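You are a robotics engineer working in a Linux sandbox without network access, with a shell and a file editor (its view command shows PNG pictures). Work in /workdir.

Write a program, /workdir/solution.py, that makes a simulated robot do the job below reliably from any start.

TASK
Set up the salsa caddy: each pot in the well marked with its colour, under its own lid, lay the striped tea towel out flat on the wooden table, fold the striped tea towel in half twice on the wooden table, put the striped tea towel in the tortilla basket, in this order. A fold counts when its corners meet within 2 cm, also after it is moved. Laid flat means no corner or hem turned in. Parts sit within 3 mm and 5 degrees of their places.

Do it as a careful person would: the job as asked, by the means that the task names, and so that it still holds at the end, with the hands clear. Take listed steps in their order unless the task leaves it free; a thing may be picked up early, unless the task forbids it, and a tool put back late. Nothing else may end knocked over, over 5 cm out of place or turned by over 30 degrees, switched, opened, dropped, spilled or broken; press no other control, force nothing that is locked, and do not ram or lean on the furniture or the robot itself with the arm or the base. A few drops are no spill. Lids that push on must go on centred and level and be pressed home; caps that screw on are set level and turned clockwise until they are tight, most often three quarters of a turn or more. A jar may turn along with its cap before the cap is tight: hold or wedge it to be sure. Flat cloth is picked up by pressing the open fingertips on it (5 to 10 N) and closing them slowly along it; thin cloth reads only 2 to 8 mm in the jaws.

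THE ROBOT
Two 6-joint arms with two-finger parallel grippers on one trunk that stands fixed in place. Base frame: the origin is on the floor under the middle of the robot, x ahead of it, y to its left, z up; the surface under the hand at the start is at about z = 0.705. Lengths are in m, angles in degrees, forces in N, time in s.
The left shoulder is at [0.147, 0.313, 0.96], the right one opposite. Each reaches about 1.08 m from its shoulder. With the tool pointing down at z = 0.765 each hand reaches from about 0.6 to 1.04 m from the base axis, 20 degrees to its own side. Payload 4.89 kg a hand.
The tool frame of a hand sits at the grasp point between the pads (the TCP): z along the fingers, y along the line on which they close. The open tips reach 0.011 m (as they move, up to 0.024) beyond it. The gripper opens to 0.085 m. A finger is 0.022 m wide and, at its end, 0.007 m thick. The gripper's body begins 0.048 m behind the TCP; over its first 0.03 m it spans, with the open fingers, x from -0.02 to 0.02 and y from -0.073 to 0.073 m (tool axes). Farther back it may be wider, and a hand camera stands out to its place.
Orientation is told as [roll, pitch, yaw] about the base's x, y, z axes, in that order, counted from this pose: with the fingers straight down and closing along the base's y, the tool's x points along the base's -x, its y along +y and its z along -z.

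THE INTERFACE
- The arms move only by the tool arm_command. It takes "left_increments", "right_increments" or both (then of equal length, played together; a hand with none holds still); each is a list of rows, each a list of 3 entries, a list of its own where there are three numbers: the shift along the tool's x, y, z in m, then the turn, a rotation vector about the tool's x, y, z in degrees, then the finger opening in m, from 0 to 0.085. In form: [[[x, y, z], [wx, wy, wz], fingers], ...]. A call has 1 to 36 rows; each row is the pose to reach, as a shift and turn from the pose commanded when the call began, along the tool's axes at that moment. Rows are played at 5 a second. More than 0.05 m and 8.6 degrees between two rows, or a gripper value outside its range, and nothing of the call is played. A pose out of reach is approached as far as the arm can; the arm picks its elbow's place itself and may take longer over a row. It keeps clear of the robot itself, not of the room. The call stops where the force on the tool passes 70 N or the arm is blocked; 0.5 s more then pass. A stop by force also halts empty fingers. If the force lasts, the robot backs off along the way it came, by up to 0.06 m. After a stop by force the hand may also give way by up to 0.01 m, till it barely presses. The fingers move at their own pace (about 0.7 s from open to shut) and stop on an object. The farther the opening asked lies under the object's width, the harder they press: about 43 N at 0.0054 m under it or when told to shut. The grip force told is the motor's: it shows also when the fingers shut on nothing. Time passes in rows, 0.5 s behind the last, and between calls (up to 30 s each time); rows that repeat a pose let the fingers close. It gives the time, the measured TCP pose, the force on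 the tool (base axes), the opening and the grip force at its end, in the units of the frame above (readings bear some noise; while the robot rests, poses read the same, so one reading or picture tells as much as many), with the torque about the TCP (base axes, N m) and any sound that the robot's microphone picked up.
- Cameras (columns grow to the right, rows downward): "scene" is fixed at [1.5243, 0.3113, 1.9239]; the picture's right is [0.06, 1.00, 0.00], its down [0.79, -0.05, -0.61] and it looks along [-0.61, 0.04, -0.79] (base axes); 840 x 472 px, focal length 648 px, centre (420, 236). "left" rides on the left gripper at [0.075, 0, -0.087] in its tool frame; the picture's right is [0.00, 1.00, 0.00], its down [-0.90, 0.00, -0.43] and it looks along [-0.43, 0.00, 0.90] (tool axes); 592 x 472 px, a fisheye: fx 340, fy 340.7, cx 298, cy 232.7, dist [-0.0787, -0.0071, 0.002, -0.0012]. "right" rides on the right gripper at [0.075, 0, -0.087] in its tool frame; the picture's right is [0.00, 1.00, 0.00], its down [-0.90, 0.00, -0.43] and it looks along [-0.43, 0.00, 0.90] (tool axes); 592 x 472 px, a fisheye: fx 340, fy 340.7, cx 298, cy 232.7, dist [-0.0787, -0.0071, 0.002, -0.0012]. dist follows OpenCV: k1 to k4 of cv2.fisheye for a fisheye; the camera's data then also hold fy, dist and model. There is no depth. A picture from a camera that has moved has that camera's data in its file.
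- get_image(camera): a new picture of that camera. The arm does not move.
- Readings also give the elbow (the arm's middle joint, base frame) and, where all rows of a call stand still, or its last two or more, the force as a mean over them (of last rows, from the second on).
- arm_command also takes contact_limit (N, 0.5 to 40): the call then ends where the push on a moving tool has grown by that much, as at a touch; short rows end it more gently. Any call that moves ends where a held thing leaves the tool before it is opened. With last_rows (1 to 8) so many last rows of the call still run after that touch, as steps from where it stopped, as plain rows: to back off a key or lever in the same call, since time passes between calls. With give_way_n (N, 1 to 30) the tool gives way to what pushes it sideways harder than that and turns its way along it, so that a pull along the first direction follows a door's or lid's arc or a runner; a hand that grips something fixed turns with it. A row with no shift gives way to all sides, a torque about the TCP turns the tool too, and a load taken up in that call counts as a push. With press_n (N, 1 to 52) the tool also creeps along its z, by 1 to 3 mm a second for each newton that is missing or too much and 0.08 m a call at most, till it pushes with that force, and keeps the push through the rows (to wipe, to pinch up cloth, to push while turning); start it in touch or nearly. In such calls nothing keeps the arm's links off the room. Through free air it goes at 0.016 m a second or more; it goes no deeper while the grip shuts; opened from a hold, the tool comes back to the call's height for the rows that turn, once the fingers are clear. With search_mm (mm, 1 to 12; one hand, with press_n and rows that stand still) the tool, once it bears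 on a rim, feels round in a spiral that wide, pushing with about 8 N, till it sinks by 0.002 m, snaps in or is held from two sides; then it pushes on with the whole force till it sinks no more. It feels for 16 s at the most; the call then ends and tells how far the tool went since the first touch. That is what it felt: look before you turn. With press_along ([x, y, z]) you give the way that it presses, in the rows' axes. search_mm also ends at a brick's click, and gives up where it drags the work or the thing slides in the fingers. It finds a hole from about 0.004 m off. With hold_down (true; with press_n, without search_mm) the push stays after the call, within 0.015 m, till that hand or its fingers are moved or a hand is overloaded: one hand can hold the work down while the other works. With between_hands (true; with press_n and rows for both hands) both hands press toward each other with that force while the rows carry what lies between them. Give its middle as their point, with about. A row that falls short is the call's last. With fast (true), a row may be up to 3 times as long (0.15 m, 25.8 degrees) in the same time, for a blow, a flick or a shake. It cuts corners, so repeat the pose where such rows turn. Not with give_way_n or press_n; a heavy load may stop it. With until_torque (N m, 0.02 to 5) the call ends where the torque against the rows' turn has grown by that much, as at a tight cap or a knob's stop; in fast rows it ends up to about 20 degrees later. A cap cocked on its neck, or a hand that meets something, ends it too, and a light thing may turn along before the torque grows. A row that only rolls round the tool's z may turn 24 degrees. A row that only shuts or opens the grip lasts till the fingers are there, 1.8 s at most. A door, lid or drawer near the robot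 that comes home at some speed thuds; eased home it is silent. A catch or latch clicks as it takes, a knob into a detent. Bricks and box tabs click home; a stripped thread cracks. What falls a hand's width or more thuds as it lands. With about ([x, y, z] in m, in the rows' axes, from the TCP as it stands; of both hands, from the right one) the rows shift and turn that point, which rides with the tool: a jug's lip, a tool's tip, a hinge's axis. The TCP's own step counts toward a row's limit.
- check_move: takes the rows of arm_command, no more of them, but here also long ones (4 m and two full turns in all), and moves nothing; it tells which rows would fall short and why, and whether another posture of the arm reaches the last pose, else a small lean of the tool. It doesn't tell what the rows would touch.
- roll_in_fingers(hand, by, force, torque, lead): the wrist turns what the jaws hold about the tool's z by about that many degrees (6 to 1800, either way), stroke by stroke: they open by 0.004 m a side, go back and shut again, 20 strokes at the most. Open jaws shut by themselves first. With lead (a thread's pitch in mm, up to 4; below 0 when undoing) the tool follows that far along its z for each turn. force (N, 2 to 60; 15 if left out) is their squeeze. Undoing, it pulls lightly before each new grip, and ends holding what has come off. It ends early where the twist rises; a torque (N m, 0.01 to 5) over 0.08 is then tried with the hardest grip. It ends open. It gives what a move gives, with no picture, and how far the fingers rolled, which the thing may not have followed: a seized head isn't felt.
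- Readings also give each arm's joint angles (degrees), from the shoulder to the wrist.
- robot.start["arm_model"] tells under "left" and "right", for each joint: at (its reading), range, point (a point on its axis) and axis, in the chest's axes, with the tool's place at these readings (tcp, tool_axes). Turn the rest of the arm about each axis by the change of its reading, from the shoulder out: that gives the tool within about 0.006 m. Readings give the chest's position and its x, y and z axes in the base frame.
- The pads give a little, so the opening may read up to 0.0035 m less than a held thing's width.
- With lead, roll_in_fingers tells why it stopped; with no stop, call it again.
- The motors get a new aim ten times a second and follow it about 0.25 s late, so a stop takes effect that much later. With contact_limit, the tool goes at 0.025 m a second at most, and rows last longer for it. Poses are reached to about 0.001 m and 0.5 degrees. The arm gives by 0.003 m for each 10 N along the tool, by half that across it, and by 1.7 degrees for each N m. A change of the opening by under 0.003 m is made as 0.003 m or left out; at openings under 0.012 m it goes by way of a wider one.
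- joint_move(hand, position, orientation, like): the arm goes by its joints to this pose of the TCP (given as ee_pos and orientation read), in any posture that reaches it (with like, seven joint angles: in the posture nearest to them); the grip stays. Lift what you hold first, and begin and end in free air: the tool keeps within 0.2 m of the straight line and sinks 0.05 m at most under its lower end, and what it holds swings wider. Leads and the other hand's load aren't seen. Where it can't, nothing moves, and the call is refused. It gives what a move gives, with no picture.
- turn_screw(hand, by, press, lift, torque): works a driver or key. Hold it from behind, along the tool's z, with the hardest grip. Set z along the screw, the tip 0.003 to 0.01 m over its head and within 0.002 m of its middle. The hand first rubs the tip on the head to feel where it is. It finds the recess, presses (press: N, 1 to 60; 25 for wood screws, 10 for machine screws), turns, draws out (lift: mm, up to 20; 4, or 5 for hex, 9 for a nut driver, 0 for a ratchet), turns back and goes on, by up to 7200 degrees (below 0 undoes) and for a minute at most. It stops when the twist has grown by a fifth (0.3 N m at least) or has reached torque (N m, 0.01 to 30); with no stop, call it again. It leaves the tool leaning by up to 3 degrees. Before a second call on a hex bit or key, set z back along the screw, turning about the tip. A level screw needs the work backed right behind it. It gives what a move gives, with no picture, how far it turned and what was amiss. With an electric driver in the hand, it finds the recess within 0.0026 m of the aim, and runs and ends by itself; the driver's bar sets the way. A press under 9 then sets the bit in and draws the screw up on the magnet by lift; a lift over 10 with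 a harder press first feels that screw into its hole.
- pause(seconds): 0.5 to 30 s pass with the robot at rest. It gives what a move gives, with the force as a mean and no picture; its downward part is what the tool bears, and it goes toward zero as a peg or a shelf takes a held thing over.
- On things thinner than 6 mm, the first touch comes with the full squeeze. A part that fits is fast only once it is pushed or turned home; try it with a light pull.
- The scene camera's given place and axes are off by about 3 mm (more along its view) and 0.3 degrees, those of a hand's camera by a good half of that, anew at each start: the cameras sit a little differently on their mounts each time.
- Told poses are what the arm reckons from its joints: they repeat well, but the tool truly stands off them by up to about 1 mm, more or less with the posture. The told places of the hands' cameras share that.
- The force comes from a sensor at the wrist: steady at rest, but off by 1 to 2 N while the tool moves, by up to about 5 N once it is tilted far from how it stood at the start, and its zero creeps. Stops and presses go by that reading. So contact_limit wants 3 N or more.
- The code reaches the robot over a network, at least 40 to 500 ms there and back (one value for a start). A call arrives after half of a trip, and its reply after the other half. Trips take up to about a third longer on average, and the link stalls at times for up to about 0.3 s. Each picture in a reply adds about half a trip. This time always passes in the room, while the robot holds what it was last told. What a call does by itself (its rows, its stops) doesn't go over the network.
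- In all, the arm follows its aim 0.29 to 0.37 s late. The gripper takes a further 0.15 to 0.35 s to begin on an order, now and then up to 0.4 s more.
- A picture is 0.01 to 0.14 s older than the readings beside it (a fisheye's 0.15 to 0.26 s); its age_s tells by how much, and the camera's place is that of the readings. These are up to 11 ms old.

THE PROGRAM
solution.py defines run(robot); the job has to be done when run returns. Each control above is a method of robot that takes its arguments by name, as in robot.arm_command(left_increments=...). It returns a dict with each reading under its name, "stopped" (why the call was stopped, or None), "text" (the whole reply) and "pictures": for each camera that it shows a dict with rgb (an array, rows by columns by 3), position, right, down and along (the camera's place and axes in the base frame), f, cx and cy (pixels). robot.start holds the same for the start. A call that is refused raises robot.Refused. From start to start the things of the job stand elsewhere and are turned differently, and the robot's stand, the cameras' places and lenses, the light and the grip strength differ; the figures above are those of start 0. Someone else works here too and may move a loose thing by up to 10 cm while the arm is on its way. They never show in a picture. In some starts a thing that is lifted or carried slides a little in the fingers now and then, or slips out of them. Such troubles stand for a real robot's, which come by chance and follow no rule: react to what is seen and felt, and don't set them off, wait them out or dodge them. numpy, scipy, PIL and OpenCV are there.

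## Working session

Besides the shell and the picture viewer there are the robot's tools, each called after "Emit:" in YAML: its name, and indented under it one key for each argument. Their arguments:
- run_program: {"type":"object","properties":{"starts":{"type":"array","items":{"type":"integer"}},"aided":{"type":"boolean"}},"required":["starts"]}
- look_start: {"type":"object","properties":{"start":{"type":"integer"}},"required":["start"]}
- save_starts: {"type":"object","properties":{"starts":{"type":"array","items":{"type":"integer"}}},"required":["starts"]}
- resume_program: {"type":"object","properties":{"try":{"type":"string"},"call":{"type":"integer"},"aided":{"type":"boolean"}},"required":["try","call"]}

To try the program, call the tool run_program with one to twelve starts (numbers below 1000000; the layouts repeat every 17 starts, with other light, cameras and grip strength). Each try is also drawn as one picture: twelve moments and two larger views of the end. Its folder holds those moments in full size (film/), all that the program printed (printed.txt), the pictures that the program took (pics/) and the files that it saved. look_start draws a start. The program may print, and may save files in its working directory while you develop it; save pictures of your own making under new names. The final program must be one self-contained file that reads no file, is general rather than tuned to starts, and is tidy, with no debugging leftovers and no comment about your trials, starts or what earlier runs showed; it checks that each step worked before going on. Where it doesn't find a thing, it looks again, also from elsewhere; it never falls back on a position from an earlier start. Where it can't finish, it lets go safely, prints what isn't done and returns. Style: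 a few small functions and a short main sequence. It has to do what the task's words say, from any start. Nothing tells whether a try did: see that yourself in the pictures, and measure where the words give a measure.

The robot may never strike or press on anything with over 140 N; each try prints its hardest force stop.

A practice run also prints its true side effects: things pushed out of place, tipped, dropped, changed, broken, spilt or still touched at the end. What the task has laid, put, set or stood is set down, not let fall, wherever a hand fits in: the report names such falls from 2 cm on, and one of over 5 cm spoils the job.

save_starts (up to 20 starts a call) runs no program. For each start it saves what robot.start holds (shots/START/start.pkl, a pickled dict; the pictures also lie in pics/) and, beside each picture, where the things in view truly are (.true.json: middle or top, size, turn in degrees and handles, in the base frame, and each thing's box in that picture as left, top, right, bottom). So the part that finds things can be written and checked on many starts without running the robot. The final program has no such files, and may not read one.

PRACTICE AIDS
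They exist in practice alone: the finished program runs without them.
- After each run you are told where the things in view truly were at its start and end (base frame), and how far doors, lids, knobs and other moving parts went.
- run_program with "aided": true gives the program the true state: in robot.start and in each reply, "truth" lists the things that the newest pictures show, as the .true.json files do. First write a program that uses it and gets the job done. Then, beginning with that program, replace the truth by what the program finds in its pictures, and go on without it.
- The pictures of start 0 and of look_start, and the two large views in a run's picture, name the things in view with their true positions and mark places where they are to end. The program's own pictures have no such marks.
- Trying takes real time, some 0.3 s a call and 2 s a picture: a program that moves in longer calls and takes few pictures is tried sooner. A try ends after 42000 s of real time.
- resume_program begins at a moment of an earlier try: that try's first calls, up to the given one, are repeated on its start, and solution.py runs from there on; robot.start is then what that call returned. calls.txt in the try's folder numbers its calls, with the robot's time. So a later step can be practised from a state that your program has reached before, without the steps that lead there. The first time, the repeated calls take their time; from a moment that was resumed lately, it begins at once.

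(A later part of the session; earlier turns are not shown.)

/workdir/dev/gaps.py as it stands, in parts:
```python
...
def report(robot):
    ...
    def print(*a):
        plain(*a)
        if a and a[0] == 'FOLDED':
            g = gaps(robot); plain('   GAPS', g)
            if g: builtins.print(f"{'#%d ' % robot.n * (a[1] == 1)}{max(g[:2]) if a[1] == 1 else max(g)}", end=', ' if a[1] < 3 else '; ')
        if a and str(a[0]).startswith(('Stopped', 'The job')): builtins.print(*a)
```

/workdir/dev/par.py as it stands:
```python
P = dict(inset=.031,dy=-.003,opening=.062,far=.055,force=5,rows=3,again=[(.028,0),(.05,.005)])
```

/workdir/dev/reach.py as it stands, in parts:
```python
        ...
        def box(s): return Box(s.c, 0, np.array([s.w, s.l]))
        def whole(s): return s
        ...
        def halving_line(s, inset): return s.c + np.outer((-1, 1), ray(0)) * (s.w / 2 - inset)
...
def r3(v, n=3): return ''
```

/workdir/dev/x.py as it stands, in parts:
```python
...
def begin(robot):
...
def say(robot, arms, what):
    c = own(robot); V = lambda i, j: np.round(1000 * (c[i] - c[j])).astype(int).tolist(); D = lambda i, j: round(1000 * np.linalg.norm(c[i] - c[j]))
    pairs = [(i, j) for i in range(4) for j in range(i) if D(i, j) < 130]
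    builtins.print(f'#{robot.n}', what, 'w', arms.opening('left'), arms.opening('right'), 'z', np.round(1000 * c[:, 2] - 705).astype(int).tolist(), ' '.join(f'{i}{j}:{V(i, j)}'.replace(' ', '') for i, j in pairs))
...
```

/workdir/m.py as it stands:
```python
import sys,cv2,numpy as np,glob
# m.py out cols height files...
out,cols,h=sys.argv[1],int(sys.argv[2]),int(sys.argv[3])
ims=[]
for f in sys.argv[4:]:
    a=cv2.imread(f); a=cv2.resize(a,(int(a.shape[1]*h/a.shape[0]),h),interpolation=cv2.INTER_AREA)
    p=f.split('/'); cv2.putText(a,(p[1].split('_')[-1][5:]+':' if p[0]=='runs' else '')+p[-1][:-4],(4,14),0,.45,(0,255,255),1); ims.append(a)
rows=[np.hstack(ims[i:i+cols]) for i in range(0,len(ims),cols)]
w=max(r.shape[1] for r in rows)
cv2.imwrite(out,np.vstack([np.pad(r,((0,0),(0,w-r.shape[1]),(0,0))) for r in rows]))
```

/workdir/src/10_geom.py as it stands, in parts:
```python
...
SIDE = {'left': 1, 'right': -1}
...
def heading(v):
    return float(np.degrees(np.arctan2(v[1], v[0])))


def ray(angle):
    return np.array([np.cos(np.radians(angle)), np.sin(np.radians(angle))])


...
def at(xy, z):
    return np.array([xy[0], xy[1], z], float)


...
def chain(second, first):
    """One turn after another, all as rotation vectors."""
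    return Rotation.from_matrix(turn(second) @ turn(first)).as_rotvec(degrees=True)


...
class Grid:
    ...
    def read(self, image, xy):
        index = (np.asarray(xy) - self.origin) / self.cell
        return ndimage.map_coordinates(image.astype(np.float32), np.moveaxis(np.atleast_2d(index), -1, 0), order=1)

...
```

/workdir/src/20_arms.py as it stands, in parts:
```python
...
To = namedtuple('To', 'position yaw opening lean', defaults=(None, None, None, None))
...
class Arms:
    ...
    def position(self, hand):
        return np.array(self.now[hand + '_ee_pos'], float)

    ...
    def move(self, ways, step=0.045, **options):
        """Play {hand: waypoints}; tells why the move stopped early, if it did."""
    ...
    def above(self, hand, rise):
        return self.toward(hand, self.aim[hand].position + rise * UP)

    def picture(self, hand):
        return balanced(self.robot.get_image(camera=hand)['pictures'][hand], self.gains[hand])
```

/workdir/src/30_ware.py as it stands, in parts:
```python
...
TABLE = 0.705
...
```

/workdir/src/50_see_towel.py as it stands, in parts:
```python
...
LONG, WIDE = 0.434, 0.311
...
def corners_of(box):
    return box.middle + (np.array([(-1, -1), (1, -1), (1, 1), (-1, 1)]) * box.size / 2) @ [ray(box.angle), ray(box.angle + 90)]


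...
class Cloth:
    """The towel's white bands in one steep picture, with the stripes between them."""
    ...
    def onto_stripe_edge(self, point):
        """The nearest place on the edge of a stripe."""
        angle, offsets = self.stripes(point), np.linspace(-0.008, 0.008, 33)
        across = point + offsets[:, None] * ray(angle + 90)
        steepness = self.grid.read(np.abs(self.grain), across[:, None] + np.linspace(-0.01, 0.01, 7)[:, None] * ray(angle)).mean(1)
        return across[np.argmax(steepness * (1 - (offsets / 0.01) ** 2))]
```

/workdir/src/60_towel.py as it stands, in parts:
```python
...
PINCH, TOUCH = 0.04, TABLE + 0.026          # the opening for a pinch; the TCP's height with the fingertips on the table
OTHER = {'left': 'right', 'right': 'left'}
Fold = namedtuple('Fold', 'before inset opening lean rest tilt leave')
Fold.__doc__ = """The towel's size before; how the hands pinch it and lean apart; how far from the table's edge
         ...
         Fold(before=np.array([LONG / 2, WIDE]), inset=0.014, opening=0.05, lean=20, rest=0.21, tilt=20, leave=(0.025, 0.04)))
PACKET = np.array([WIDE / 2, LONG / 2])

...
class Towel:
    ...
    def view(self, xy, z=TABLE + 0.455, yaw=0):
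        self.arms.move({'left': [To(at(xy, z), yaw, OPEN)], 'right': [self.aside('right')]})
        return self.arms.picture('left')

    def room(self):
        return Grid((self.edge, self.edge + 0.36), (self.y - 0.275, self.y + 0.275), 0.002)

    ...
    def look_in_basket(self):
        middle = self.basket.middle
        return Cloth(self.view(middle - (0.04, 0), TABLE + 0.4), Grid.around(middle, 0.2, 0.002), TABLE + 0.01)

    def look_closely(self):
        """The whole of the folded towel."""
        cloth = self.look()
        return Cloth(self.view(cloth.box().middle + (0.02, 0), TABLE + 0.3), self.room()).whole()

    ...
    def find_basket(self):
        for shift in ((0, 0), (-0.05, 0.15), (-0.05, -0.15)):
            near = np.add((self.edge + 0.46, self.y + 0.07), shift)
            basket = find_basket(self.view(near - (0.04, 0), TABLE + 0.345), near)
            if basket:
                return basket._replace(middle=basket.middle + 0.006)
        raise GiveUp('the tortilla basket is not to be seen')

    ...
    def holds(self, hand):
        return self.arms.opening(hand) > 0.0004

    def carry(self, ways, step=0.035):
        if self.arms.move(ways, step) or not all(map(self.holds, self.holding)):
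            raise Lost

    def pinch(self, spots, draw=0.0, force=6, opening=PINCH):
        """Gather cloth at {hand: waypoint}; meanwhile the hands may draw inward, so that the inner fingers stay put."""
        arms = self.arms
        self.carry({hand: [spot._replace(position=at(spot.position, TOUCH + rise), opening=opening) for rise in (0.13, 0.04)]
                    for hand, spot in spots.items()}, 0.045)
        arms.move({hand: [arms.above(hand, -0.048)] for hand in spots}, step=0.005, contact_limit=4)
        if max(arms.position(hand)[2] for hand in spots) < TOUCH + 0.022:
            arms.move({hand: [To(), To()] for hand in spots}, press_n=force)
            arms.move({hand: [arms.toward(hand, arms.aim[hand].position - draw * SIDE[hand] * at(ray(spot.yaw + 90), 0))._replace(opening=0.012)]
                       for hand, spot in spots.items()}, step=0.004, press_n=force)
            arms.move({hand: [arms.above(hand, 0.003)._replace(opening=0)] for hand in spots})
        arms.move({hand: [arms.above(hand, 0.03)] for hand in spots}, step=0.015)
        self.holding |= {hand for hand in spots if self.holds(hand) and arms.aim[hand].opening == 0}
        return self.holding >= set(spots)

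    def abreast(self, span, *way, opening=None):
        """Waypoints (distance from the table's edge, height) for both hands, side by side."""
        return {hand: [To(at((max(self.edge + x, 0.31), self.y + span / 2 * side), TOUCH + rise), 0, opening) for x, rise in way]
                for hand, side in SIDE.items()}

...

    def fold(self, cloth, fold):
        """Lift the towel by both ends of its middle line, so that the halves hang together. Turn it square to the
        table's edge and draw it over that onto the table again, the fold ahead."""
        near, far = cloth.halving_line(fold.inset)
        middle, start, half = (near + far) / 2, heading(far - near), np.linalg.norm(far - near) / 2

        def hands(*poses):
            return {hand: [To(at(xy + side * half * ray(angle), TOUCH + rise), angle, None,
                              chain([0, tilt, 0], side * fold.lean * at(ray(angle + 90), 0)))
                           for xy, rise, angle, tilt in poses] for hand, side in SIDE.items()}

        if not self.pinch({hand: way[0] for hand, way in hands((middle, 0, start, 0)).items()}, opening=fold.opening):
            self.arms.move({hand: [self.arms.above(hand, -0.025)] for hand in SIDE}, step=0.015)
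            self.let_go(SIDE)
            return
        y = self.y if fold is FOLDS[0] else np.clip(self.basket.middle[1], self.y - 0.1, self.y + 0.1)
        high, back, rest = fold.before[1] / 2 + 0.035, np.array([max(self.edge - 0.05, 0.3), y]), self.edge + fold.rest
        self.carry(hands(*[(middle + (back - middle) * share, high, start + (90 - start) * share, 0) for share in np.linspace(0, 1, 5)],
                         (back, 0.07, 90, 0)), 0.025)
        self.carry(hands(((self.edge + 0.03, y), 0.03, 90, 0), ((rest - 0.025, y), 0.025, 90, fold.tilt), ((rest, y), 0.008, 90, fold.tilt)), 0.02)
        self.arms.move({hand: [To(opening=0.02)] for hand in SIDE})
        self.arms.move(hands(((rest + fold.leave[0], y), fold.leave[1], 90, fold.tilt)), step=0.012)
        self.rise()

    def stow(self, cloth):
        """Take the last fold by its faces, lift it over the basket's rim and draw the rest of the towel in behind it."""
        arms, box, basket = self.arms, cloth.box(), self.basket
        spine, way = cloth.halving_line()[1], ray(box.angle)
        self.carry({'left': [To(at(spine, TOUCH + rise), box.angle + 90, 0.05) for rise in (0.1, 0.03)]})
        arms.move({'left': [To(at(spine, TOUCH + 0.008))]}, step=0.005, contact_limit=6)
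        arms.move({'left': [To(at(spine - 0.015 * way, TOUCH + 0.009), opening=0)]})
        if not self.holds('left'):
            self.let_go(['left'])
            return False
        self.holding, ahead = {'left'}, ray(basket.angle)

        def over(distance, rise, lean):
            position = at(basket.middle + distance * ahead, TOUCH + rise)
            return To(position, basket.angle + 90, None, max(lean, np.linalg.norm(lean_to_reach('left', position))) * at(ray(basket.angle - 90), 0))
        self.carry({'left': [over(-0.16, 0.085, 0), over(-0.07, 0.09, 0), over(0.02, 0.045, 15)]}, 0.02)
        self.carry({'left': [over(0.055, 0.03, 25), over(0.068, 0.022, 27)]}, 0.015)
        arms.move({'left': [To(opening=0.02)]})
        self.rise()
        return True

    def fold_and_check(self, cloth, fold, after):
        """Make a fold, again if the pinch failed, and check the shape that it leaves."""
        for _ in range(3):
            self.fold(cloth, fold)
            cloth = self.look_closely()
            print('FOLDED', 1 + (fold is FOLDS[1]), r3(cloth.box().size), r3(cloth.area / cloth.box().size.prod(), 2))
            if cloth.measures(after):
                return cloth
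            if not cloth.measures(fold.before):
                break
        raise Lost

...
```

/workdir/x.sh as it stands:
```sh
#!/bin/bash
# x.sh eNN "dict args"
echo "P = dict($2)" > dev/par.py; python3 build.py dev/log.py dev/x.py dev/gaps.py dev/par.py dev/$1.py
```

View /workdir/viz/b.png

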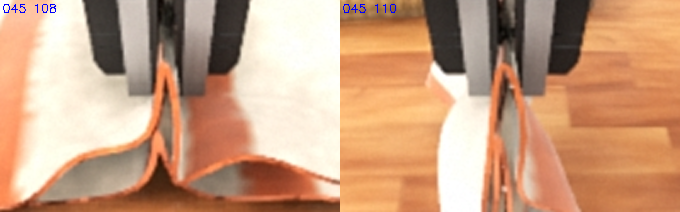

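```bash
cd /workdir; python3 - <<'EOF'
p='src/60_towel.py'; s=open(p).read()
def swap(a,b,new):
    global s
    i=s.index(a); j=s.index(b,i); s=s[:i]+new+s[j:]
swap("Fold = namedtuple(","PACKET =",'''Fold = namedtuple('Fold', 'before insets openings thickness lean rest tilt leave')
Fold.__doc__ = """The towel's size before; where and how wide the near and the far hand pinch it, the least that the near
one must then read, and how they lean apart; how far from the table's edge they set the fold down, and how tilted;
where they then go, ahead and up."""
FOLDS = (Fold(np.array([WIDE, LONG]), (0.016, 0.016), (PINCH, PINCH), 0.0004, lean=0, rest=0.245, tilt=0, leave=(0.035, 0.008)),
         Fold(np.array([LONG / 2, WIDE]), (0.031, 0.014), (0.044, 0.057), 0.003, lean=20, rest=0.21, tilt=20, leave=(0.025, 0.04)))
''')
swap("    def pinch(self, spots","    def abreast",'''    def gather(self, spots, draw=0.0, force=6):
        """Shut the jaws on cloth at {hand: waypoint}; meanwhile the hands may draw inward, so that the inner fingers stay put."""
        arms = self.arms
        self.carry({hand: [spot._replace(position=at(spot.position, TOUCH + rise), opening=spot.opening or PINCH) for rise in (0.13, 0.04)]
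                    for hand, spot in spots.items()}, 0.045)
        arms.move({hand: [arms.above(hand, -0.048)] for hand in spots}, step=0.005, contact_limit=4)
        if max(arms.position(hand)[2] for hand in spots) < TOUCH + 0.022:
            arms.move({hand: [To(), To()] for hand in spots}, press_n=force)
            arms.move({hand: [aim._replace(position=aim.position - share * draw * SIDE[hand] * at(ray(aim.yaw + 90), 0),
                                           opening=aim.opening + share * (0.012 - aim.opening)) for share in (1 / 3, 2 / 3, 1)]
                       for hand, aim in arms.aim.items() if hand in spots}, step=0.004, press_n=force)
            arms.move({hand: [arms.above(hand, 0.003)._replace(opening=0)] for hand in spots})

    def pinch(self, spots, draw=0.0, force=6):
        """Gather cloth and lift it a little; tells whether each of the hands holds some."""
        arms = self.arms
        self.gather(spots, draw, force)
        arms.move({hand: [arms.above(hand, 0.03)] for hand in spots}, step=0.015)
        self.holding |= {hand for hand in spots if self.holds(hand) and arms.aim[hand].opening == 0}
        return self.holding >= set(spots)

''')
swap("    def fold(self, cloth, fold):","    def stow",'''    def fold(self, line, fold):
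        """Lift the towel by both ends of its middle line, so that the halves hang together. Turn it square to the
        table's edge and draw it over that onto the table again, the fold ahead."""
        arms, (near, far) = self.arms, line
        middle, start, half = (near + far) / 2, heading(far - near), np.linalg.norm(far - near) / 2

        def hands(*poses):
            return {hand: [To(at(xy + side * half * ray(angle), TOUCH + rise), angle, None,
                              chain([0, tilt, 0], side * fold.lean * at(ray(angle + 90), 0)))
                           for xy, rise, angle, tilt in poses] for hand, side in SIDE.items()}

        openings = dict(zip(('right', 'left'), fold.openings))
        self.gather({hand: way[0]._replace(opening=openings[hand]) for hand, way in hands((middle, 0, start, 0)).items()}, force=5)
        self.holding = set(SIDE)
        print('GRIP', 1 + (fold is FOLDS[1]), arms.opening('right'), arms.opening('left'))
        if arms.opening('right') < fold.thickness or not self.holds('left') or max(map(arms.opening, SIDE)) > 0.007:
            arms.move({hand: [To(), To(), To(opening=openings[hand])] for hand in SIDE}, press_n=4)
            return self.rise()
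        y = self.y if fold is FOLDS[0] else np.clip(self.basket.middle[1], self.y - 0.1, self.y + 0.1)
        high, back, rest = fold.before[1] / 2 + 0.035, np.array([max(self.edge - 0.05, 0.3), self.y]), self.edge + fold.rest
        self.carry(hands(*[(middle + (back - middle) * share, high, start + (90 - start) * share, 0) for share in np.linspace(0, 1, 5)],
                         (back, 0.07, 90, 0)), 0.025)
        self.carry(hands(((self.edge + 0.03, self.y), 0.03, 90, 0), ((rest - 0.025, y), 0.025, 90, fold.tilt), ((rest, y), 0.008, 90, fold.tilt)), 0.02)
        arms.move({hand: [To(opening=0.02)] for hand in SIDE})
        arms.move(hands(((rest + fold.leave[0], y), fold.leave[1], 90, fold.tilt)), step=0.012)
        self.rise()

''')
swap("        for _ in range(3):\n            self.fold(cloth, fold)","            cloth = self.look_closely()",'''        for shift in (0, 0.003, -0.003, 0):
            line = cloth.halving_line(fold.insets)
            if fold is FOLDS[1]:
                line = np.array([cloth.onto_stripe_edge(end) for end in line])
            self.fold(line + (0, shift), fold)
''')
open(p,'w').write(s)
EOF
cat > dev/e38.py <<'EOF'
def run(robot):
    robot, arms, t = begin(robot); report(robot)
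    cloth = t.fold_and_check(Cloth(arms.picture('left'), t.room()).whole(), FOLDS[1], PACKET); say(robot, arms, f'{r3(cloth.box().size)}')
    t.view(corners_of(cloth.box())[0] + (0.03, 0), TABLE + 0.1)
    t.basket = t.find_basket(); t.stow(cloth); cloth = t.look_in_basket().whole(); say(robot, arms, f'{r3(cloth.box().size)} {t.basket}')
    t.view(corners_of(cloth.box())[0] + (0.03, 0), TABLE + 0.12); builtins.print(t.find_basket())
EOF
./x.sh e38 ""; cat dev/reach.py | head -30; python3 mock.py 0 2>&1 | tail -3
```

```text
def run(robot):
    arms = Arms(robot)
    class Fake:
        def __init__(s, c, w, l): s.c = np.array(c); s.w, s.l = w, l; s.area = 1; s.points = s.c[None]
        def box(s): return Box(s.c, 0, np.array([s.w, s.l]))
        def whole(s): return s
        def stripes(s, xy): return 90
        def halving_line(s, inset): return s.c + np.outer((-1, 1), ray(0)) * (s.w / 2 - inset)
        def pinch_spot(s, p, angles, m): return p + .02 * unit(s.c - p), angles[0]
        def tips(s): return [Tip(s.c + d, -unit(d), 0, 0, 1, .2) for d in ((.14, .2), (-.14, -.2), (.14, -.2), (-.14, .2))]
    global Cloth
    for ex, yc, bx, by in ((.486, .169, .98, .252), (.486, .12, .98, .187), (.436, .22, .93, .313), (.386, .27, .88, .339), (.336, .12, .83, .19)):
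        print('layout', ex, yc)
        t = Towel(arms, Caddy({'red': np.array([ex + .14, yc + .33])}, ray(0))); t.basket = Box(np.array([bx, by]), 0, BASKET)
        f = Fake((ex + .16, yc), WIDE, LONG); Cloth = lambda *a: f
        def go(name, *a):
            print('  ', name)
            try: t.look(); getattr(t, name)(*a)
            except Lost: print('   lost'); t.put_down()
        go('fold', f, FOLDS[0]); f = Fake((ex + .16, yc), LONG / 2, WIDE); go('fold', f, FOLDS[1]); f = Fake((ex + .145, by), *PACKET); go('stow', f)
        t.look_in_basket(); f.c = t.basket.middle; print('   fetch'); t.fetch(f)
def r3(v, n=3): return ''
  File "/workdir/solution.py", line 1102, in fold_and_check
    raise Lost
<run_path>.Lost
```

Emit:
resume_program:
  try: "036_start39"
  call: 74
  aided: true

```text
start 39: the program ran to its end; ended at 238 s after 43 calls; force stops 0; side effects: none; picture: runs/046_start39/film.png
truly, at the start (base frame, m): salsa pot middle [0.668, 0.537, 0.738], turned 88.0 degrees; salsa lid middle [0.574, 0.394, 0.726], turned -50.0 degrees; salsa pot middle [0.686, 0.415, 0.738], turned -78.0 degrees; salsa lid middle [0.568, 0.658, 0.726], turned 167.0 degrees; salsa pot middle [0.668, 0.665, 0.736], turned 127.0 degrees; salsa lid middle [0.57, 0.539, 0.728], turned -133.0 degrees; striped tea towel middle [0.519, 0.18, 0.73], its own corners [[0.504, 0.141, 0.706], [0.494, 0.3, 0.706], [0.535, 0.242, 0.706], [0.531, 0.019, 0.706]], 22% lying open; wooden table top [0.686, -0.136, 0.705], turned 0.0 degrees; tortilla basket top [0.79, 0.19, 0.709], turned -87.0 degrees; salsa caddy middle [0.467, 0.52, 0.717], turned -90.0 degrees; salsa pot board middle [0.635, 0.531, 0.709], turned -87.0 degrees; coffee mill crank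 middle [0.69, -0.337, 0.903], turned to 0.0 degrees (shut 0.0, open 360.0); tortilla basket middle [0.79, 0.19, 0.725], turned -87.0 degrees
truly, at the end (base frame, m): salsa pot middle [0.668, 0.537, 0.738], turned 88.0 degrees; salsa lid middle [0.574, 0.394, 0.726], turned -50.0 degrees; salsa pot middle [0.686, 0.415, 0.738], turned -78.0 degrees; salsa lid middle [0.568, 0.658, 0.726], turned 167.0 degrees; salsa pot middle [0.668, 0.665, 0.736], turned 127.0 degrees; salsa lid middle [0.57, 0.539, 0.728], turned -133.0 degrees; striped tea towel middle [0.863, 0.184, 0.714], its own corners [[0.767, 0.089, 0.712], [0.778, 0.085, 0.71], [0.797, 0.084, 0.715], [0.796, 0.084, 0.713]], 26% lying open; wooden table top [0.686, -0.136, 0.705], turned 0.0 degrees; tortilla basket top [0.824, 0.185, 0.709], turned -90.0 degrees; coffee mill crank middle [0.69, -0.337, 0.903], turned to 0.0 degrees (shut 0.0, open 360.0); tortilla basket middle [0.824, 0.185, 0.725], turned -90.0 degrees; teal gym shorts middle [0.47, -0.283, 0.74], its own corners (two of the hem, then the upper outer ends) [[0.519, -0.294, 0.706], [0.514, -0.177, 0.706], [0.403, -0.164, 0.71], [0.38, -0.312, 0.707]], the middle of its top edge [0.449, -0.206, 0.706], 18% lying open; coffee mill middle [0.69, -0.27, 0.788], turned -90.0 degrees; coffee mill drawer middle [0.668, -0.27, 0.737], slid to 0.0 (shut 0.0, open 0.075); mug middle [0.644, -0.431, 0.751], turned 150.0 degrees
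truly, parts that move: coffee mill crank turns from 0 (shut) to 360 (open) degrees: 0 at the start, 0 to 0 on the way, 0 at the end; coffee mill drawer slides from 0 (shut) to 75 (open) mm: 0 at the start, 0 to 0 on the way, 0 at the end
307, 15, #26 [0.159, 0.224] w 0.0851 0.0848 z [3, 1, 6, 3] 10:[14,-5,-2] 20:[2,-9,3] 21:[-12,-4,5] 30:[4,-5,0] 31:[-10,0,2] 32:[2,4,-3]
#39 [0.146, 0.222] Box(middle=array([0.83638237, 0.18179045]), angle=np.float64(1.5), size=array([0.214, 0.278])) w 0.0851 0.0848 z [7, 5, 10, 8] 10:[11,-4,-2] 20:[30,-5,3] 21:[19,-1,5] 30:[29,-5,1] 31:[18,-1,3] 32:[-1,0,-2]
Box(middle=array([0.77869513, 0.18471089]), angle=np.float64(-1.5), size=array([0.214, 0.278]))
```

```bash
cd /workdir; cut -c1-150 runs/046_start39/log.txt | awk '!/TOWEL/ || 1' | sed -n 1,200p | grep -v "^#[0-9]* t=.* r .*w=0.08" | cut -c1-130; ls runs/046_start39/pics/*.png; sed -n '/^def run(robot):/,$p' runs/035_start39/solution.py | tail -14 | cut -c1-250; cat runs/035_start39/printed.txt runs/034_start39/printed.txt
```

```text
#1 PIC left
   TOWEL [[0.385,-0.037,0.706],[0.383,-0.033,0.708],[0.387,0.281,0.708],[0.39,0.278,0.706]] open 0.49 top 0.716
#2 t=155/8 l [0.5865,0.1177,0.7718] o=[0.0,19.9,-1.0] F=[-0.4,0.4,-0.5] w=0.057 g=0.1  
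#2 t=155/8 r [0.4145,0.12,0.7717] o=[0.2,-19.9,-1.2] F=[0.0,0.1,0.9] w=0.0445 g=0.2  
#3 t=158/15 l [0.5865,0.1177,0.7306] o=[0.0,19.9,-1.0] F=[0.4,0.1,-0.4] w=0.057 g=0.2 {'contact_limit': 4} stopped in row 10 (righ
#3 t=158/15 r [0.4153,0.1204,0.7314] o=[0.2,-19.9,-1.2] F=[0.1,0.5,2.7] w=0.0445 g=0.6 {'contact_limit': 4} stopped in row 10 (rig
#4 t=159/20 l [0.5858,0.118,0.7287] o=[0.0,19.8,-1.0] F=[0.4,-0.9,3.2] w=0.057 g=0.7 {'press_n': 5} 
#4 t=159/20 r [0.4152,0.1204,0.7313] o=[0.2,-20.0,-1.2] F=[0.4,0.4,3.7] w=0.0445 g=0.4 {'press_n': 5} 
#5 t=164/48 l [0.587,0.1179,0.7326] o=[0.2,19.9,-1.0] F=[-0.9,-0.3,5.0] w=0.0102 g=0.3 {'press_n': 5} 
#5 t=164/48 r [0.4149,0.1206,0.7335] o=[0.3,-20.1,-1.3] F=[0.8,1.2,4.8] w=0.0099 g=0.7 {'press_n': 5} 
   TOWEL [[0.389,-0.019,0.706],[0.387,-0.015,0.708],[0.383,0.263,0.708],[0.386,0.261,0.706]] open 0.45 top 0.733
#6 t=166/63 l [0.5871,0.1179,0.7339] o=[0.2,19.9,-1.0] F=[-0.1,0.2,0.6] w=0.0032 g=8.2  
#6 t=166/63 r [0.415,0.1206,0.7339] o=[0.2,-19.7,-1.3] F=[0.4,1.0,1.1] w=0.0029 g=10.1  
   TOWEL [[0.392,-0.021,0.706],[0.391,-0.018,0.708],[0.381,0.26,0.708],[0.384,0.258,0.706]] open 0.43 top 0.734
GRIP 2 0.0029 0.0032
#7 t=168/79 l [0.5865,0.118,0.7328] o=[0.2,19.8,-1.0] F=[0.4,0.3,-0.4] w=0.0573 g=0.1 {'press_n': 4} 
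#7 t=168/79 r [0.415,0.1207,0.7327] o=[0.2,-19.7,-1.3] F=[0.5,0.5,1.0] w=0.0445 g=0.0 {'press_n': 4} 
   TOWEL [[0.391,-0.033,0.706],[0.39,-0.03,0.708],[0.385,0.274,0.708],[0.388,0.271,0.706]] open 0.48 top 0.724
#8 t=169/82 l [0.587,0.1176,0.8231] o=[0.2,19.7,-1.0] F=[0.5,0.2,-0.4] w=0.0573 g=0.1  
#8 t=169/82 r [0.4153,0.1207,0.8213] o=[0.2,-19.7,-1.3] F=[0.6,-0.2,0.5] w=0.0445 g=0.2  
#9 t=172/86 l [0.515,0.12,1.1611] o=[-0.1,0.0,-0.1] F=[0.1,0.0,-0.8] w=0.0835 g=0.0  
#10 PIC left
#11 t=174/90 l [0.5143,0.1134,1.0048] o=[-0.1,0.1,-0.1] F=[0.5,-0.1,0.0] w=0.0835 g=0.0  
#12 PIC left
FOLDED 2 [0.222, 0.308] 0.95
   GAPS [4, 5, 304, 304, 307, 301]
#13 t=178/96 l [0.5816,0.1176,0.7717] o=[-0.1,20.1,-1.2] F=[-0.1,0.2,0.1] w=0.0573 g=0.0  
#13 t=178/96 r [0.4167,0.1217,0.7705] o=[-0.1,-20.3,-1.3] F=[0.6,1.3,1.4] w=0.0442 g=0.0  
#14 t=181/105 l [0.5811,0.1176,0.7308] o=[-0.1,20.1,-1.2] F=[0.3,-0.2,-0.3] w=0.0573 g=0.1 {'contact_limit': 4} stopped in row 10 
#14 t=181/105 r [0.4173,0.1218,0.731] o=[0.1,-20.2,-1.3] F=[0.3,0.4,2.1] w=0.0442 g=0.2 {'contact_limit': 4} stopped in row 10 (ri
   TOWEL [[0.391,-0.033,0.706],[0.39,-0.03,0.708],[0.385,0.274,0.708],[0.388,0.271,0.706]] open 0.48 top 0.723
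#15 t=182/112 l [0.5808,0.1174,0.7284] o=[-0.2,20.0,-1.2] F=[0.9,0.6,2.2] w=0.0573 g=0.1 {'press_n': 5} 
#15 t=182/112 r [0.4175,0.1211,0.7311] o=[0.1,-20.2,-1.3] F=[0.0,1.2,3.5] w=0.0445 g=0.3 {'press_n': 5} 
#16 t=186/141 l [0.5811,0.1178,0.7324] o=[-0.2,20.2,-1.5] F=[-0.3,0.7,4.6] w=0.0112 g=2.6 {'press_n': 5} 
#16 t=186/141 r [0.4174,0.1217,0.7334] o=[-0.1,-20.6,-1.2] F=[-0.2,2.0,5.9] w=0.0102 g=3.6 {'press_n': 5} 
   TOWEL [[0.396,-0.025,0.706],[0.394,-0.021,0.708],[0.388,0.261,0.708],[0.39,0.258,0.706]] open 0.43 top 0.734
#17 t=188/155 l [0.5809,0.1176,0.7336] o=[-0.3,20.2,-1.5] F=[0.2,0.8,-0.6] w=0.007 g=22.1  
#17 t=188/155 r [0.4174,0.1218,0.7344] o=[-0.2,-20.5,-1.2] F=[-0.2,1.3,1.4] w=0.0035 g=10.6  
   TOWEL [[0.394,-0.023,0.706],[0.393,-0.02,0.708],[0.387,0.26,0.709],[0.389,0.257,0.706]] open 0.43 top 0.735
GRIP 2 0.0035 0.007
#18 t=194/201 l [0.3003,0.2018,0.7999] o=[0.0,19.7,89.9] F=[-0.3,-0.8,0.1] w=0.0067 g=20.7  
#18 t=194/201 r [0.299,0.037,0.8013] o=[0.4,-19.8,89.6] F=[1.0,-0.4,0.0] w=0.0035 g=9.4  
   TOWEL [[0.304,0.016,0.629],[0.321,0.014,0.642],[0.283,0.008,0.646],[0.283,0.018,0.642]] open 0.08 top 0.797
#19 t=198/234 l [0.5504,0.2671,0.739] o=[21.1,18.4,97.2] F=[-0.8,-0.3,1.2] w=0.0067 g=20.8  
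#19 t=198/234 r [0.5489,0.1018,0.7386] o=[21.7,-18.7,82.8] F=[0.2,-0.8,1.3] w=0.0035 g=11.0  
   TOWEL [[0.395,0.085,0.707],[0.409,0.08,0.706],[0.397,0.076,0.711],[0.399,0.08,0.708]] open 0.24 top 0.739
#20 t=199/244 l [0.5505,0.2673,0.7387] o=[21.0,18.4,97.2] F=[-0.5,-0.1,0.2] w=0.0198 g=0.1  
#20 t=199/244 r [0.5489,0.1017,0.7374] o=[21.6,-18.7,82.8] F=[0.1,-0.9,-1.2] w=0.0195 g=0.1  
   TOWEL [[0.395,0.085,0.708],[0.409,0.08,0.706],[0.396,0.076,0.711],[0.398,0.08,0.708]] open 0.25 top 0.734
#21 t=201/249 l [0.5757,0.2674,0.7711] o=[21.0,18.4,97.2] F=[-0.1,-0.2,-0.7] w=0.0198 g=0.0  
#21 t=201/249 r [0.5745,0.102,0.7695] o=[21.6,-18.7,82.8] F=[1.0,-1.6,-2.3] w=0.0195 g=0.0  
   TOWEL [[0.395,0.085,0.708],[0.409,0.08,0.706],[0.397,0.076,0.711],[0.399,0.08,0.708]] open 0.25 top 0.729
#22 t=202/251 l [0.5753,0.2663,0.8612] o=[20.8,18.4,97.2] F=[-0.7,0.2,-0.7] w=0.0198 g=0.1  
#22 t=202/251 r [0.5754,0.1021,0.8595] o=[21.6,-18.7,82.7] F=[1.1,-1.1,-1.6] w=0.0195 g=0.1  
#23 t=205/256 l [0.5152,0.1185,1.1587] o=[0.4,-0.1,0.0] F=[0.9,0.0,-0.6] w=0.0848 g=0.0  
#24 PIC left
#25 t=207/261 l [0.5072,0.1743,1.0046] o=[0.2,-0.1,0.1] F=[0.8,0.1,-0.2] w=0.0851 g=0.0  
#26 PIC left
FOLDED 2 [0.159, 0.224] 0.94
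   GAPS [15, 5, 6, 14, 10, 10]
#27 t=210/266 l [0.4295,0.0697,0.8037] o=[0.4,-0.1,0.1] F=[0.6,1.0,0.3] w=0.0848 g=0.0  
#28 PIC left
#29 t=213/272 l [0.7604,0.1891,1.0502] o=[0.3,0.0,0.1] F=[0.0,0.3,-0.8] w=0.0848 g=0.1  
#30 PIC left
#31 t=217/280 l [0.5583,0.1705,0.7606] o=[0.0,-0.3,87.0] F=[0.1,-0.2,-0.2] w=0.0506 g=0.1  
#32 t=219/285 l [0.5584,0.1707,0.7387] o=[-0.1,-0.3,86.9] F=[0.6,-0.1,0.1] w=0.0506 g=0.0 {'contact_limit': 6} 
   TOWEL [[0.395,0.085,0.708],[0.409,0.08,0.706],[0.397,0.076,0.711],[0.399,0.08,0.708]] open 0.25 top 0.728
#33 t=220/293 l [0.5443,0.1718,0.7396] o=[-0.1,-0.2,86.9] F=[0.2,-0.1,0.6] w=0.0029 g=33.7  
   TOWEL [[0.408,0.08,0.708],[0.422,0.075,0.706],[0.414,0.073,0.711],[0.412,0.076,0.708]] open 0.25 top 0.732
#34 t=225/321 l [0.8566,0.1824,0.7768] o=[-15.2,-0.3,91.4] F=[0.1,-0.6,-0.2] w=0.0029 g=33.2  
   TOWEL [[0.726,0.079,0.712],[0.737,0.076,0.71],[0.755,0.077,0.716],[0.755,0.077,0.713]] open 0.23 top 0.767
#35 t=227/334 l [0.9049,0.1836,0.7538] o=[-26.9,-0.2,91.4] F=[0.8,-0.1,0.0] w=0.0029 g=33.6  
   TOWEL [[0.767,0.089,0.712],[0.778,0.085,0.71],[0.797,0.084,0.715],[0.796,0.085,0.713]] open 0.25 top 0.745
#36 t=228/341 l [0.9048,0.1838,0.7536] o=[-26.9,-0.2,91.4] F=[0.8,0.0,0.2] w=0.0195 g=0.1  
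   TOWEL [[0.767,0.089,0.712],[0.778,0.085,0.71],[0.797,0.084,0.715],[0.796,0.084,0.713]] open 0.26 top 0.743
#37 t=229/346 l [0.9045,0.1829,0.8427] o=[-26.8,-0.2,91.4] F=[0.4,0.1,-0.2] w=0.0195 g=0.1  
   TOWEL [[0.767,0.089,0.712],[0.778,0.085,0.71],[0.797,0.084,0.715],[0.796,0.084,0.713]] open 0.26 top 0.741
#38 t=232/351 l [0.795,0.1806,1.105] o=[-0.1,-0.2,0.0] F=[0.4,-0.1,-0.8] w=0.0851 g=0.1  
#39 PIC left
#40 t=235/356 l [0.829,0.0731,0.8251] o=[0.4,0.0,0.1] F=[-0.1,-0.1,0.4] w=0.0851 g=0.1  
#41 PIC left
#42 t=237/361 l [0.7594,0.1888,1.05] o=[0.3,-0.1,0.1] F=[0.2,0.0,-0.8] w=0.0851 g=0.0  
#43 PIC left
runs/046_start39/pics/100_left.png
runs/046_start39/pics/101_left.png
runs/046_start39/pics/112_left.png
runs/046_start39/pics/114_left.png
runs/046_start39/pics/129_left.png
runs/046_start39/pics/131_left.png
runs/046_start39/pics/134_left.png
runs/046_start39/pics/136_left.png
runs/046_start39/pics/146_left.png
runs/046_start39/pics/148_left.png
runs/046_start39/pics/151_left.png
def run(robot):
    robot, arms, t = begin(robot)
    arms.aim['left'] = arms.aim['left']._replace(opening=0); b = Box(np.array([.824, .185]), 0, BASKET)
    L = lambda *w, **k: arms.move({'left': list(w)}, **k)
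    t.holding = {'left'}
    P = lambda d, rise, tilt: To(at(b.middle + (d, 0), TOUCH + rise), 90, None, np.array([0, -tilt, 0]))
    t.carry({'left': [P(-0.16, 0.085, 0)]}, 0.02); say(robot, arms, f'before {basket_at(robot)}'); arms.picture('right')
    t.carry({'left': [P(-0.07, 0.09, 0)]}, 0.02); say(robot, arms, f'over {basket_at(robot)}'); arms.picture('right')
    t.carry({'left': [P(0.02, 0.045, 15)]}, 0.02); say(robot, arms, f'down {basket_at(robot)}')
    t.carry({'left': [P(0.055, 0.03, 25), P(0.068, 0.022, 27)]}, 0.015); say(robot, arms, f'in {basket_at(robot)}')
    L(To(opening=0.02)); L(P(0.068, 0.06, 27))
    t.rise(); say(robot, arms, f"released {basket_at(robot)} top {robot.things('striped tea towel')[0]['top_z']}")
    arms.move({'right': [arms.above('right', 0.2)]})
    t.look_in_basket()
#1 before [[0.824, 0.185, 0.725]] w 0.0032 0.0848 z [1, 1, 4, 2] 10:[13,-2,0] 20:[-4,-3,3] 21:[-17,-1,3] 30:[-5,0,1] 31:[-18,2,1] 32:[-1,3,-2]
#3 over [[0.824, 0.185, 0.725]] w 0.0032 0.0848 z [1, 1, 4, 2] 10:[14,-3,0] 20:[-3,-3,3] 21:[-17,0,3] 30:[-4,-1,1] 31:[-18,2,1] 32:[-1,2,-2]
#5 down [[0.825, 0.185, 0.725]] w 0.0029 0.0848 z [20, 5, 28, 23] 10:[6,-3,-15] 20:[0,-1,8] 21:[-6,2,23] 30:[0,-1,3] 31:[-6,2,18] 32:[0,0,-5]
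#6 in [[0.825, 0.185, 0.725]] w 0.0029 0.0848 z [7, 5, 10, 8] 10:[10,-4,-2] 20:[-1,-1,3] 21:[-11,3,5] 30:[-1,-1,1] 31:[-11,3,3] 32:[0,0,-2]
#9 released [[0.825, 0.185, 0.725]] top 0.725 w 0.0198 0.0848 z [7, 5, 10, 8] 10:[10,-4,-2] 20:[0,-2,3] 21:[-10,2,5] 30:[-1,-1,1] 31:[-11,3,3] 32:[-1,1,-2]
#1 drawn w 0.0032 0.0029 z [1, 1, 4, 2] 10:[14,-3,0] 20:[-5,-4,3] 21:[-19,-1,3] 30:[-4,-1,1] 31:[-18,2,1] 32:[1,3,-2]
#3 released top 0.729 w 0.0253 0.025 z [1, 1, 5, 2] 10:[13,-4,0] 20:[-5,-3,4] 21:[-18,1,4] 30:[-5,-1,1] 31:[-18,3,1] 32:[0,2,-3]
#9 closed w 0.0032 0.0848 z [1, 1, 4, 2] 10:[13,-3,0] 20:[-6,-3,3] 21:[-19,0,3] 30:[-5,0,1] 31:[-18,3,1] 32:[1,3,-2]
#11 hang w 0.0032 0.0848 z [40, 48, 47, 40] 10:[25,3,8] 20:[-11,-3,7] 21:[-36,-6,-1] 30:[-10,2,0] 31:[-35,-1,-8] 32:[1,5,-7]
#13 beyond [[0.824, 0.185, 0.725]] w 0.0029 0.0848 z [5, 1, 1, 1] 10:[18,-6,-4] 20:[-23,3,-4] 21:[-41,9,0] 30:[-20,18,-4] 31:[-38,24,0] 32:[3,15,0]
#14 down [[0.824, 0.185, 0.725]] w 0.0029 0.0848 z [19, 34, 19, 19] 10:[-3,-23,15] 20:[-4,10,0] 21:[-1,33,-15] 30:[5,25,0] 31:[8,48,-15] 32:[9,15,0]
#15 in [[0.824, 0.185, 0.725]] w 0.0029 0.0848 z [5, 5, 5, 7] 10:[-13,-11,0] 20:[-1,17,0] 21:[12,28,0] 30:[5,22,2] 31:[18,33,2] 32:[6,5,2]
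#18 released [[0.816, 0.187, 0.725]] w 0.0176 0.0848 z [5, 5, 5, 6] 10:[-13,-12,0] 20:[-2,16,0] 21:[11,28,0] 30:[5,21,1] 31:[18,33,1] 32:[7,5,1]
```

```bash
cd /workdir; sed -n '/^def run(robot):/,$p' runs/034_start39/solution.py | tail -18 | cut -c1-330; cut -c1-130 runs/034_start39/log.txt | head -30; ls runs/034_start39/pics/*.png; python3 m.py viz/b.png 2 472 runs/046_start39/pics/{131,134,146,148}_left.png
```

```text
    l, r = arms.position('left')[:2], arms.position('right')[:2]; t.holding = set(SIDE); half = np.linalg.norm(l - r) / 2; b = t.basket; y = b.middle[1]; x = t.edge + 0.21
    t.carry(ways(tilted((t.edge + 0.03, t.y), half, 0.03, 20, 0), tilted((x - 0.025, y), half, 0.025, 20, 0), tilted((x, y), half, 0.007, 20, 0)), 0.02); say(robot, arms, 'drawn')
    arms.move({hand: [To(opening=0.025)] for hand in SIDE})
    t.rise(); say(robot, arms, f"released top {robot.things('striped tea towel')[0]['top_z']}")
    arms.move({'left': [To(at((x, y), TOUCH + 0.09), 90, 0.05)]})
    side_view(arms, x - 0.03, y - 0.19)
    L = lambda *w, **k: arms.move({'left': list(w)}, **k)
    L(To(at((x + 0.012, y), TOUCH + 0.008), 90), step=0.02); arms.picture('right')
    L(To(at((x - 0.002, y), TOUCH + 0.009), 90, 0)); say(robot, arms, 'closed'); arms.picture('right')
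    t.holding = {'left'}
    t.carry({'left': [arms.above('left', 0.2)]}, 0.02); say(robot, arms, 'hang'); arms.picture('right')
    P = lambda d, rise, tilt: To(at(b.middle + (d, 0), TOUCH + rise), 90, None, np.array([0, -tilt, 0]))
    t.carry({'left': [P(0.15, 0.21, 35), P(0.15, 0.12, 35)], 'right': [arms.above('right', 0.2), t.aside('right')]}, 0.025); say(robot, arms, f'beyond {basket_at(robot)}')
    t.carry({'left': [P(0.07, 0.09, 35), P(-0.02, 0.04, 35)]}, 0.02); say(robot, arms, f'down {basket_at(robot)}')
    t.carry({'left': [P(-0.06, 0.03, 35), P(-0.075, 0.014, 35)]}, 0.015); say(robot, arms, f'in {basket_at(robot)}')
    L(To(opening=0.018)); L(P(-0.095, 0.05, 35))
    t.rise(); say(robot, arms, f'released {basket_at(robot)}')
    t.look_in_basket()
#1 t=171/41 l [0.5496,0.2749,0.7391] o=[-0.2,20.2,90.1] F=[-1.1,-0.5,1.6] w=0.0032 g=33.3  
#1 t=171/41 r [0.5508,0.0947,0.7381] o=[0.2,-20.1,89.9] F=[0.5,-0.6,3.2] w=0.0029 g=34.5  
   TOWEL [[0.415,0.08,0.706],[0.429,0.077,0.706],[0.41,0.076,0.709],[0.411,0.079,0.707]] open 0.23 top 0.731
#2 t=173/53 l [0.5495,0.2749,0.7391] o=[-0.2,20.2,90.1] F=[-0.5,0.2,-0.2] w=0.0253 g=0.2  
#2 t=173/53 r [0.5501,0.0946,0.7372] o=[0.1,-20.0,89.9] F=[1.1,-0.7,0.5] w=0.025 g=0.1  
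   TOWEL [[0.41,0.082,0.706],[0.424,0.079,0.706],[0.405,0.08,0.709],[0.406,0.082,0.707]] open 0.25 top 0.731
#3 t=175/61 l [0.55,0.2752,0.8281] o=[-0.2,20.2,90.1] F=[0.4,-0.5,0.0] w=0.0253 g=0.0  
#3 t=175/61 r [0.5503,0.0945,0.8272] o=[0.1,-20.1,89.9] F=[0.3,-0.4,-0.9] w=0.025 g=0.1  
   TOWEL [[0.41,0.083,0.706],[0.423,0.079,0.706],[0.405,0.08,0.71],[0.405,0.082,0.707]] open 0.25 top 0.729
#4 t=176/63 l [0.5508,0.1893,0.8231] o=[-0.3,3.6,90.2] F=[0.8,23.7,2.9] w=0.0506 g=0.1  
#5 t=179/66 r [0.5205,-0.0044,0.7735] o=[0.1,-45.3,90.2] F=[1.3,-0.7,-0.5] w=0.0848 g=0.1  
#6 PIC right
#7 t=182/72 l [0.5613,0.1861,0.7384] o=[0.1,-3.4,90.0] F=[0.8,0.2,0.6] w=0.0506 g=0.0  
#8 PIC right
#9 t=184/84 l [0.5466,0.186,0.7403] o=[-0.1,-3.4,90.0] F=[1.0,0.2,0.8] w=0.0032 g=33.8  
   TOWEL [[0.409,0.082,0.706],[0.422,0.079,0.706],[0.403,0.079,0.709],[0.404,0.082,0.707]] open 0.25 top 0.732
#10 PIC right
#11 t=187/116 l [0.547,0.173,0.9401] o=[0.0,-3.4,90.0] F=[0.9,0.0,-0.7] w=0.0032 g=33.2  
   TOWEL [[0.555,0.105,0.745],[0.58,0.108,0.753],[0.544,0.102,0.752],[0.545,0.107,0.745]] open 0.08 top 0.923
#12 PIC right
   TOWEL [[0.563,0.118,0.743],[0.589,0.121,0.753],[0.552,0.112,0.751],[0.553,0.119,0.743]] open 0.08 top 0.923
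#13 t=194/176 l [0.9739,0.1846,0.8496] o=[-35.1,-0.1,89.8] F=[0.5,-0.2,0.5] w=0.0029 g=33.3  
#13 t=194/176 r [0.4611,-0.3004,1.0779] o=[0.2,-0.1,-0.1] F=[0.9,0.3,0.2] w=0.0848 g=0.1  
   TOWEL [[0.972,0.118,0.71],[0.99,0.112,0.706],[0.949,0.121,0.706],[0.952,0.136,0.706]] open 0.11 top 0.835
#14 t=197/204 l [0.8036,0.1846,0.7706] o=[-35.1,-0.1,89.8] F=[1.8,-0.1,0.1] w=0.0029 g=33.8  
   TOWEL [[0.963,0.109,0.724],[0.96,0.086,0.739],[0.959,0.119,0.724],[0.968,0.134,0.724]] open 0.22 top 0.782
#15 t=199/220 l [0.7486,0.1851,0.7452] o=[-35.0,0.0,89.8] F=[1.5,0.0,3.0] w=0.0029 g=34.1  
   TOWEL [[0.921,0.092,0.71],[0.908,0.081,0.71],[0.92,0.109,0.71],[0.926,0.114,0.712]] open 0.24 top 0.745
#16 t=200/232 l [0.7497,0.1853,0.7487] o=[-34.6,-0.1,89.8] F=[4.0,-0.3,9.8] w=0.0163 g=0.0  
   TOWEL [[0.918,0.094,0.71],[0.905,0.083,0.71],[0.916,0.111,0.71],[0.923,0.116,0.711]] open 0.24 top 0.744
runs/034_start39/pics/115_right.png
runs/034_start39/pics/118_right.png
runs/034_start39/pics/120_right.png
runs/034_start39/pics/122_right.png
runs/034_start39/pics/132_left.png
```

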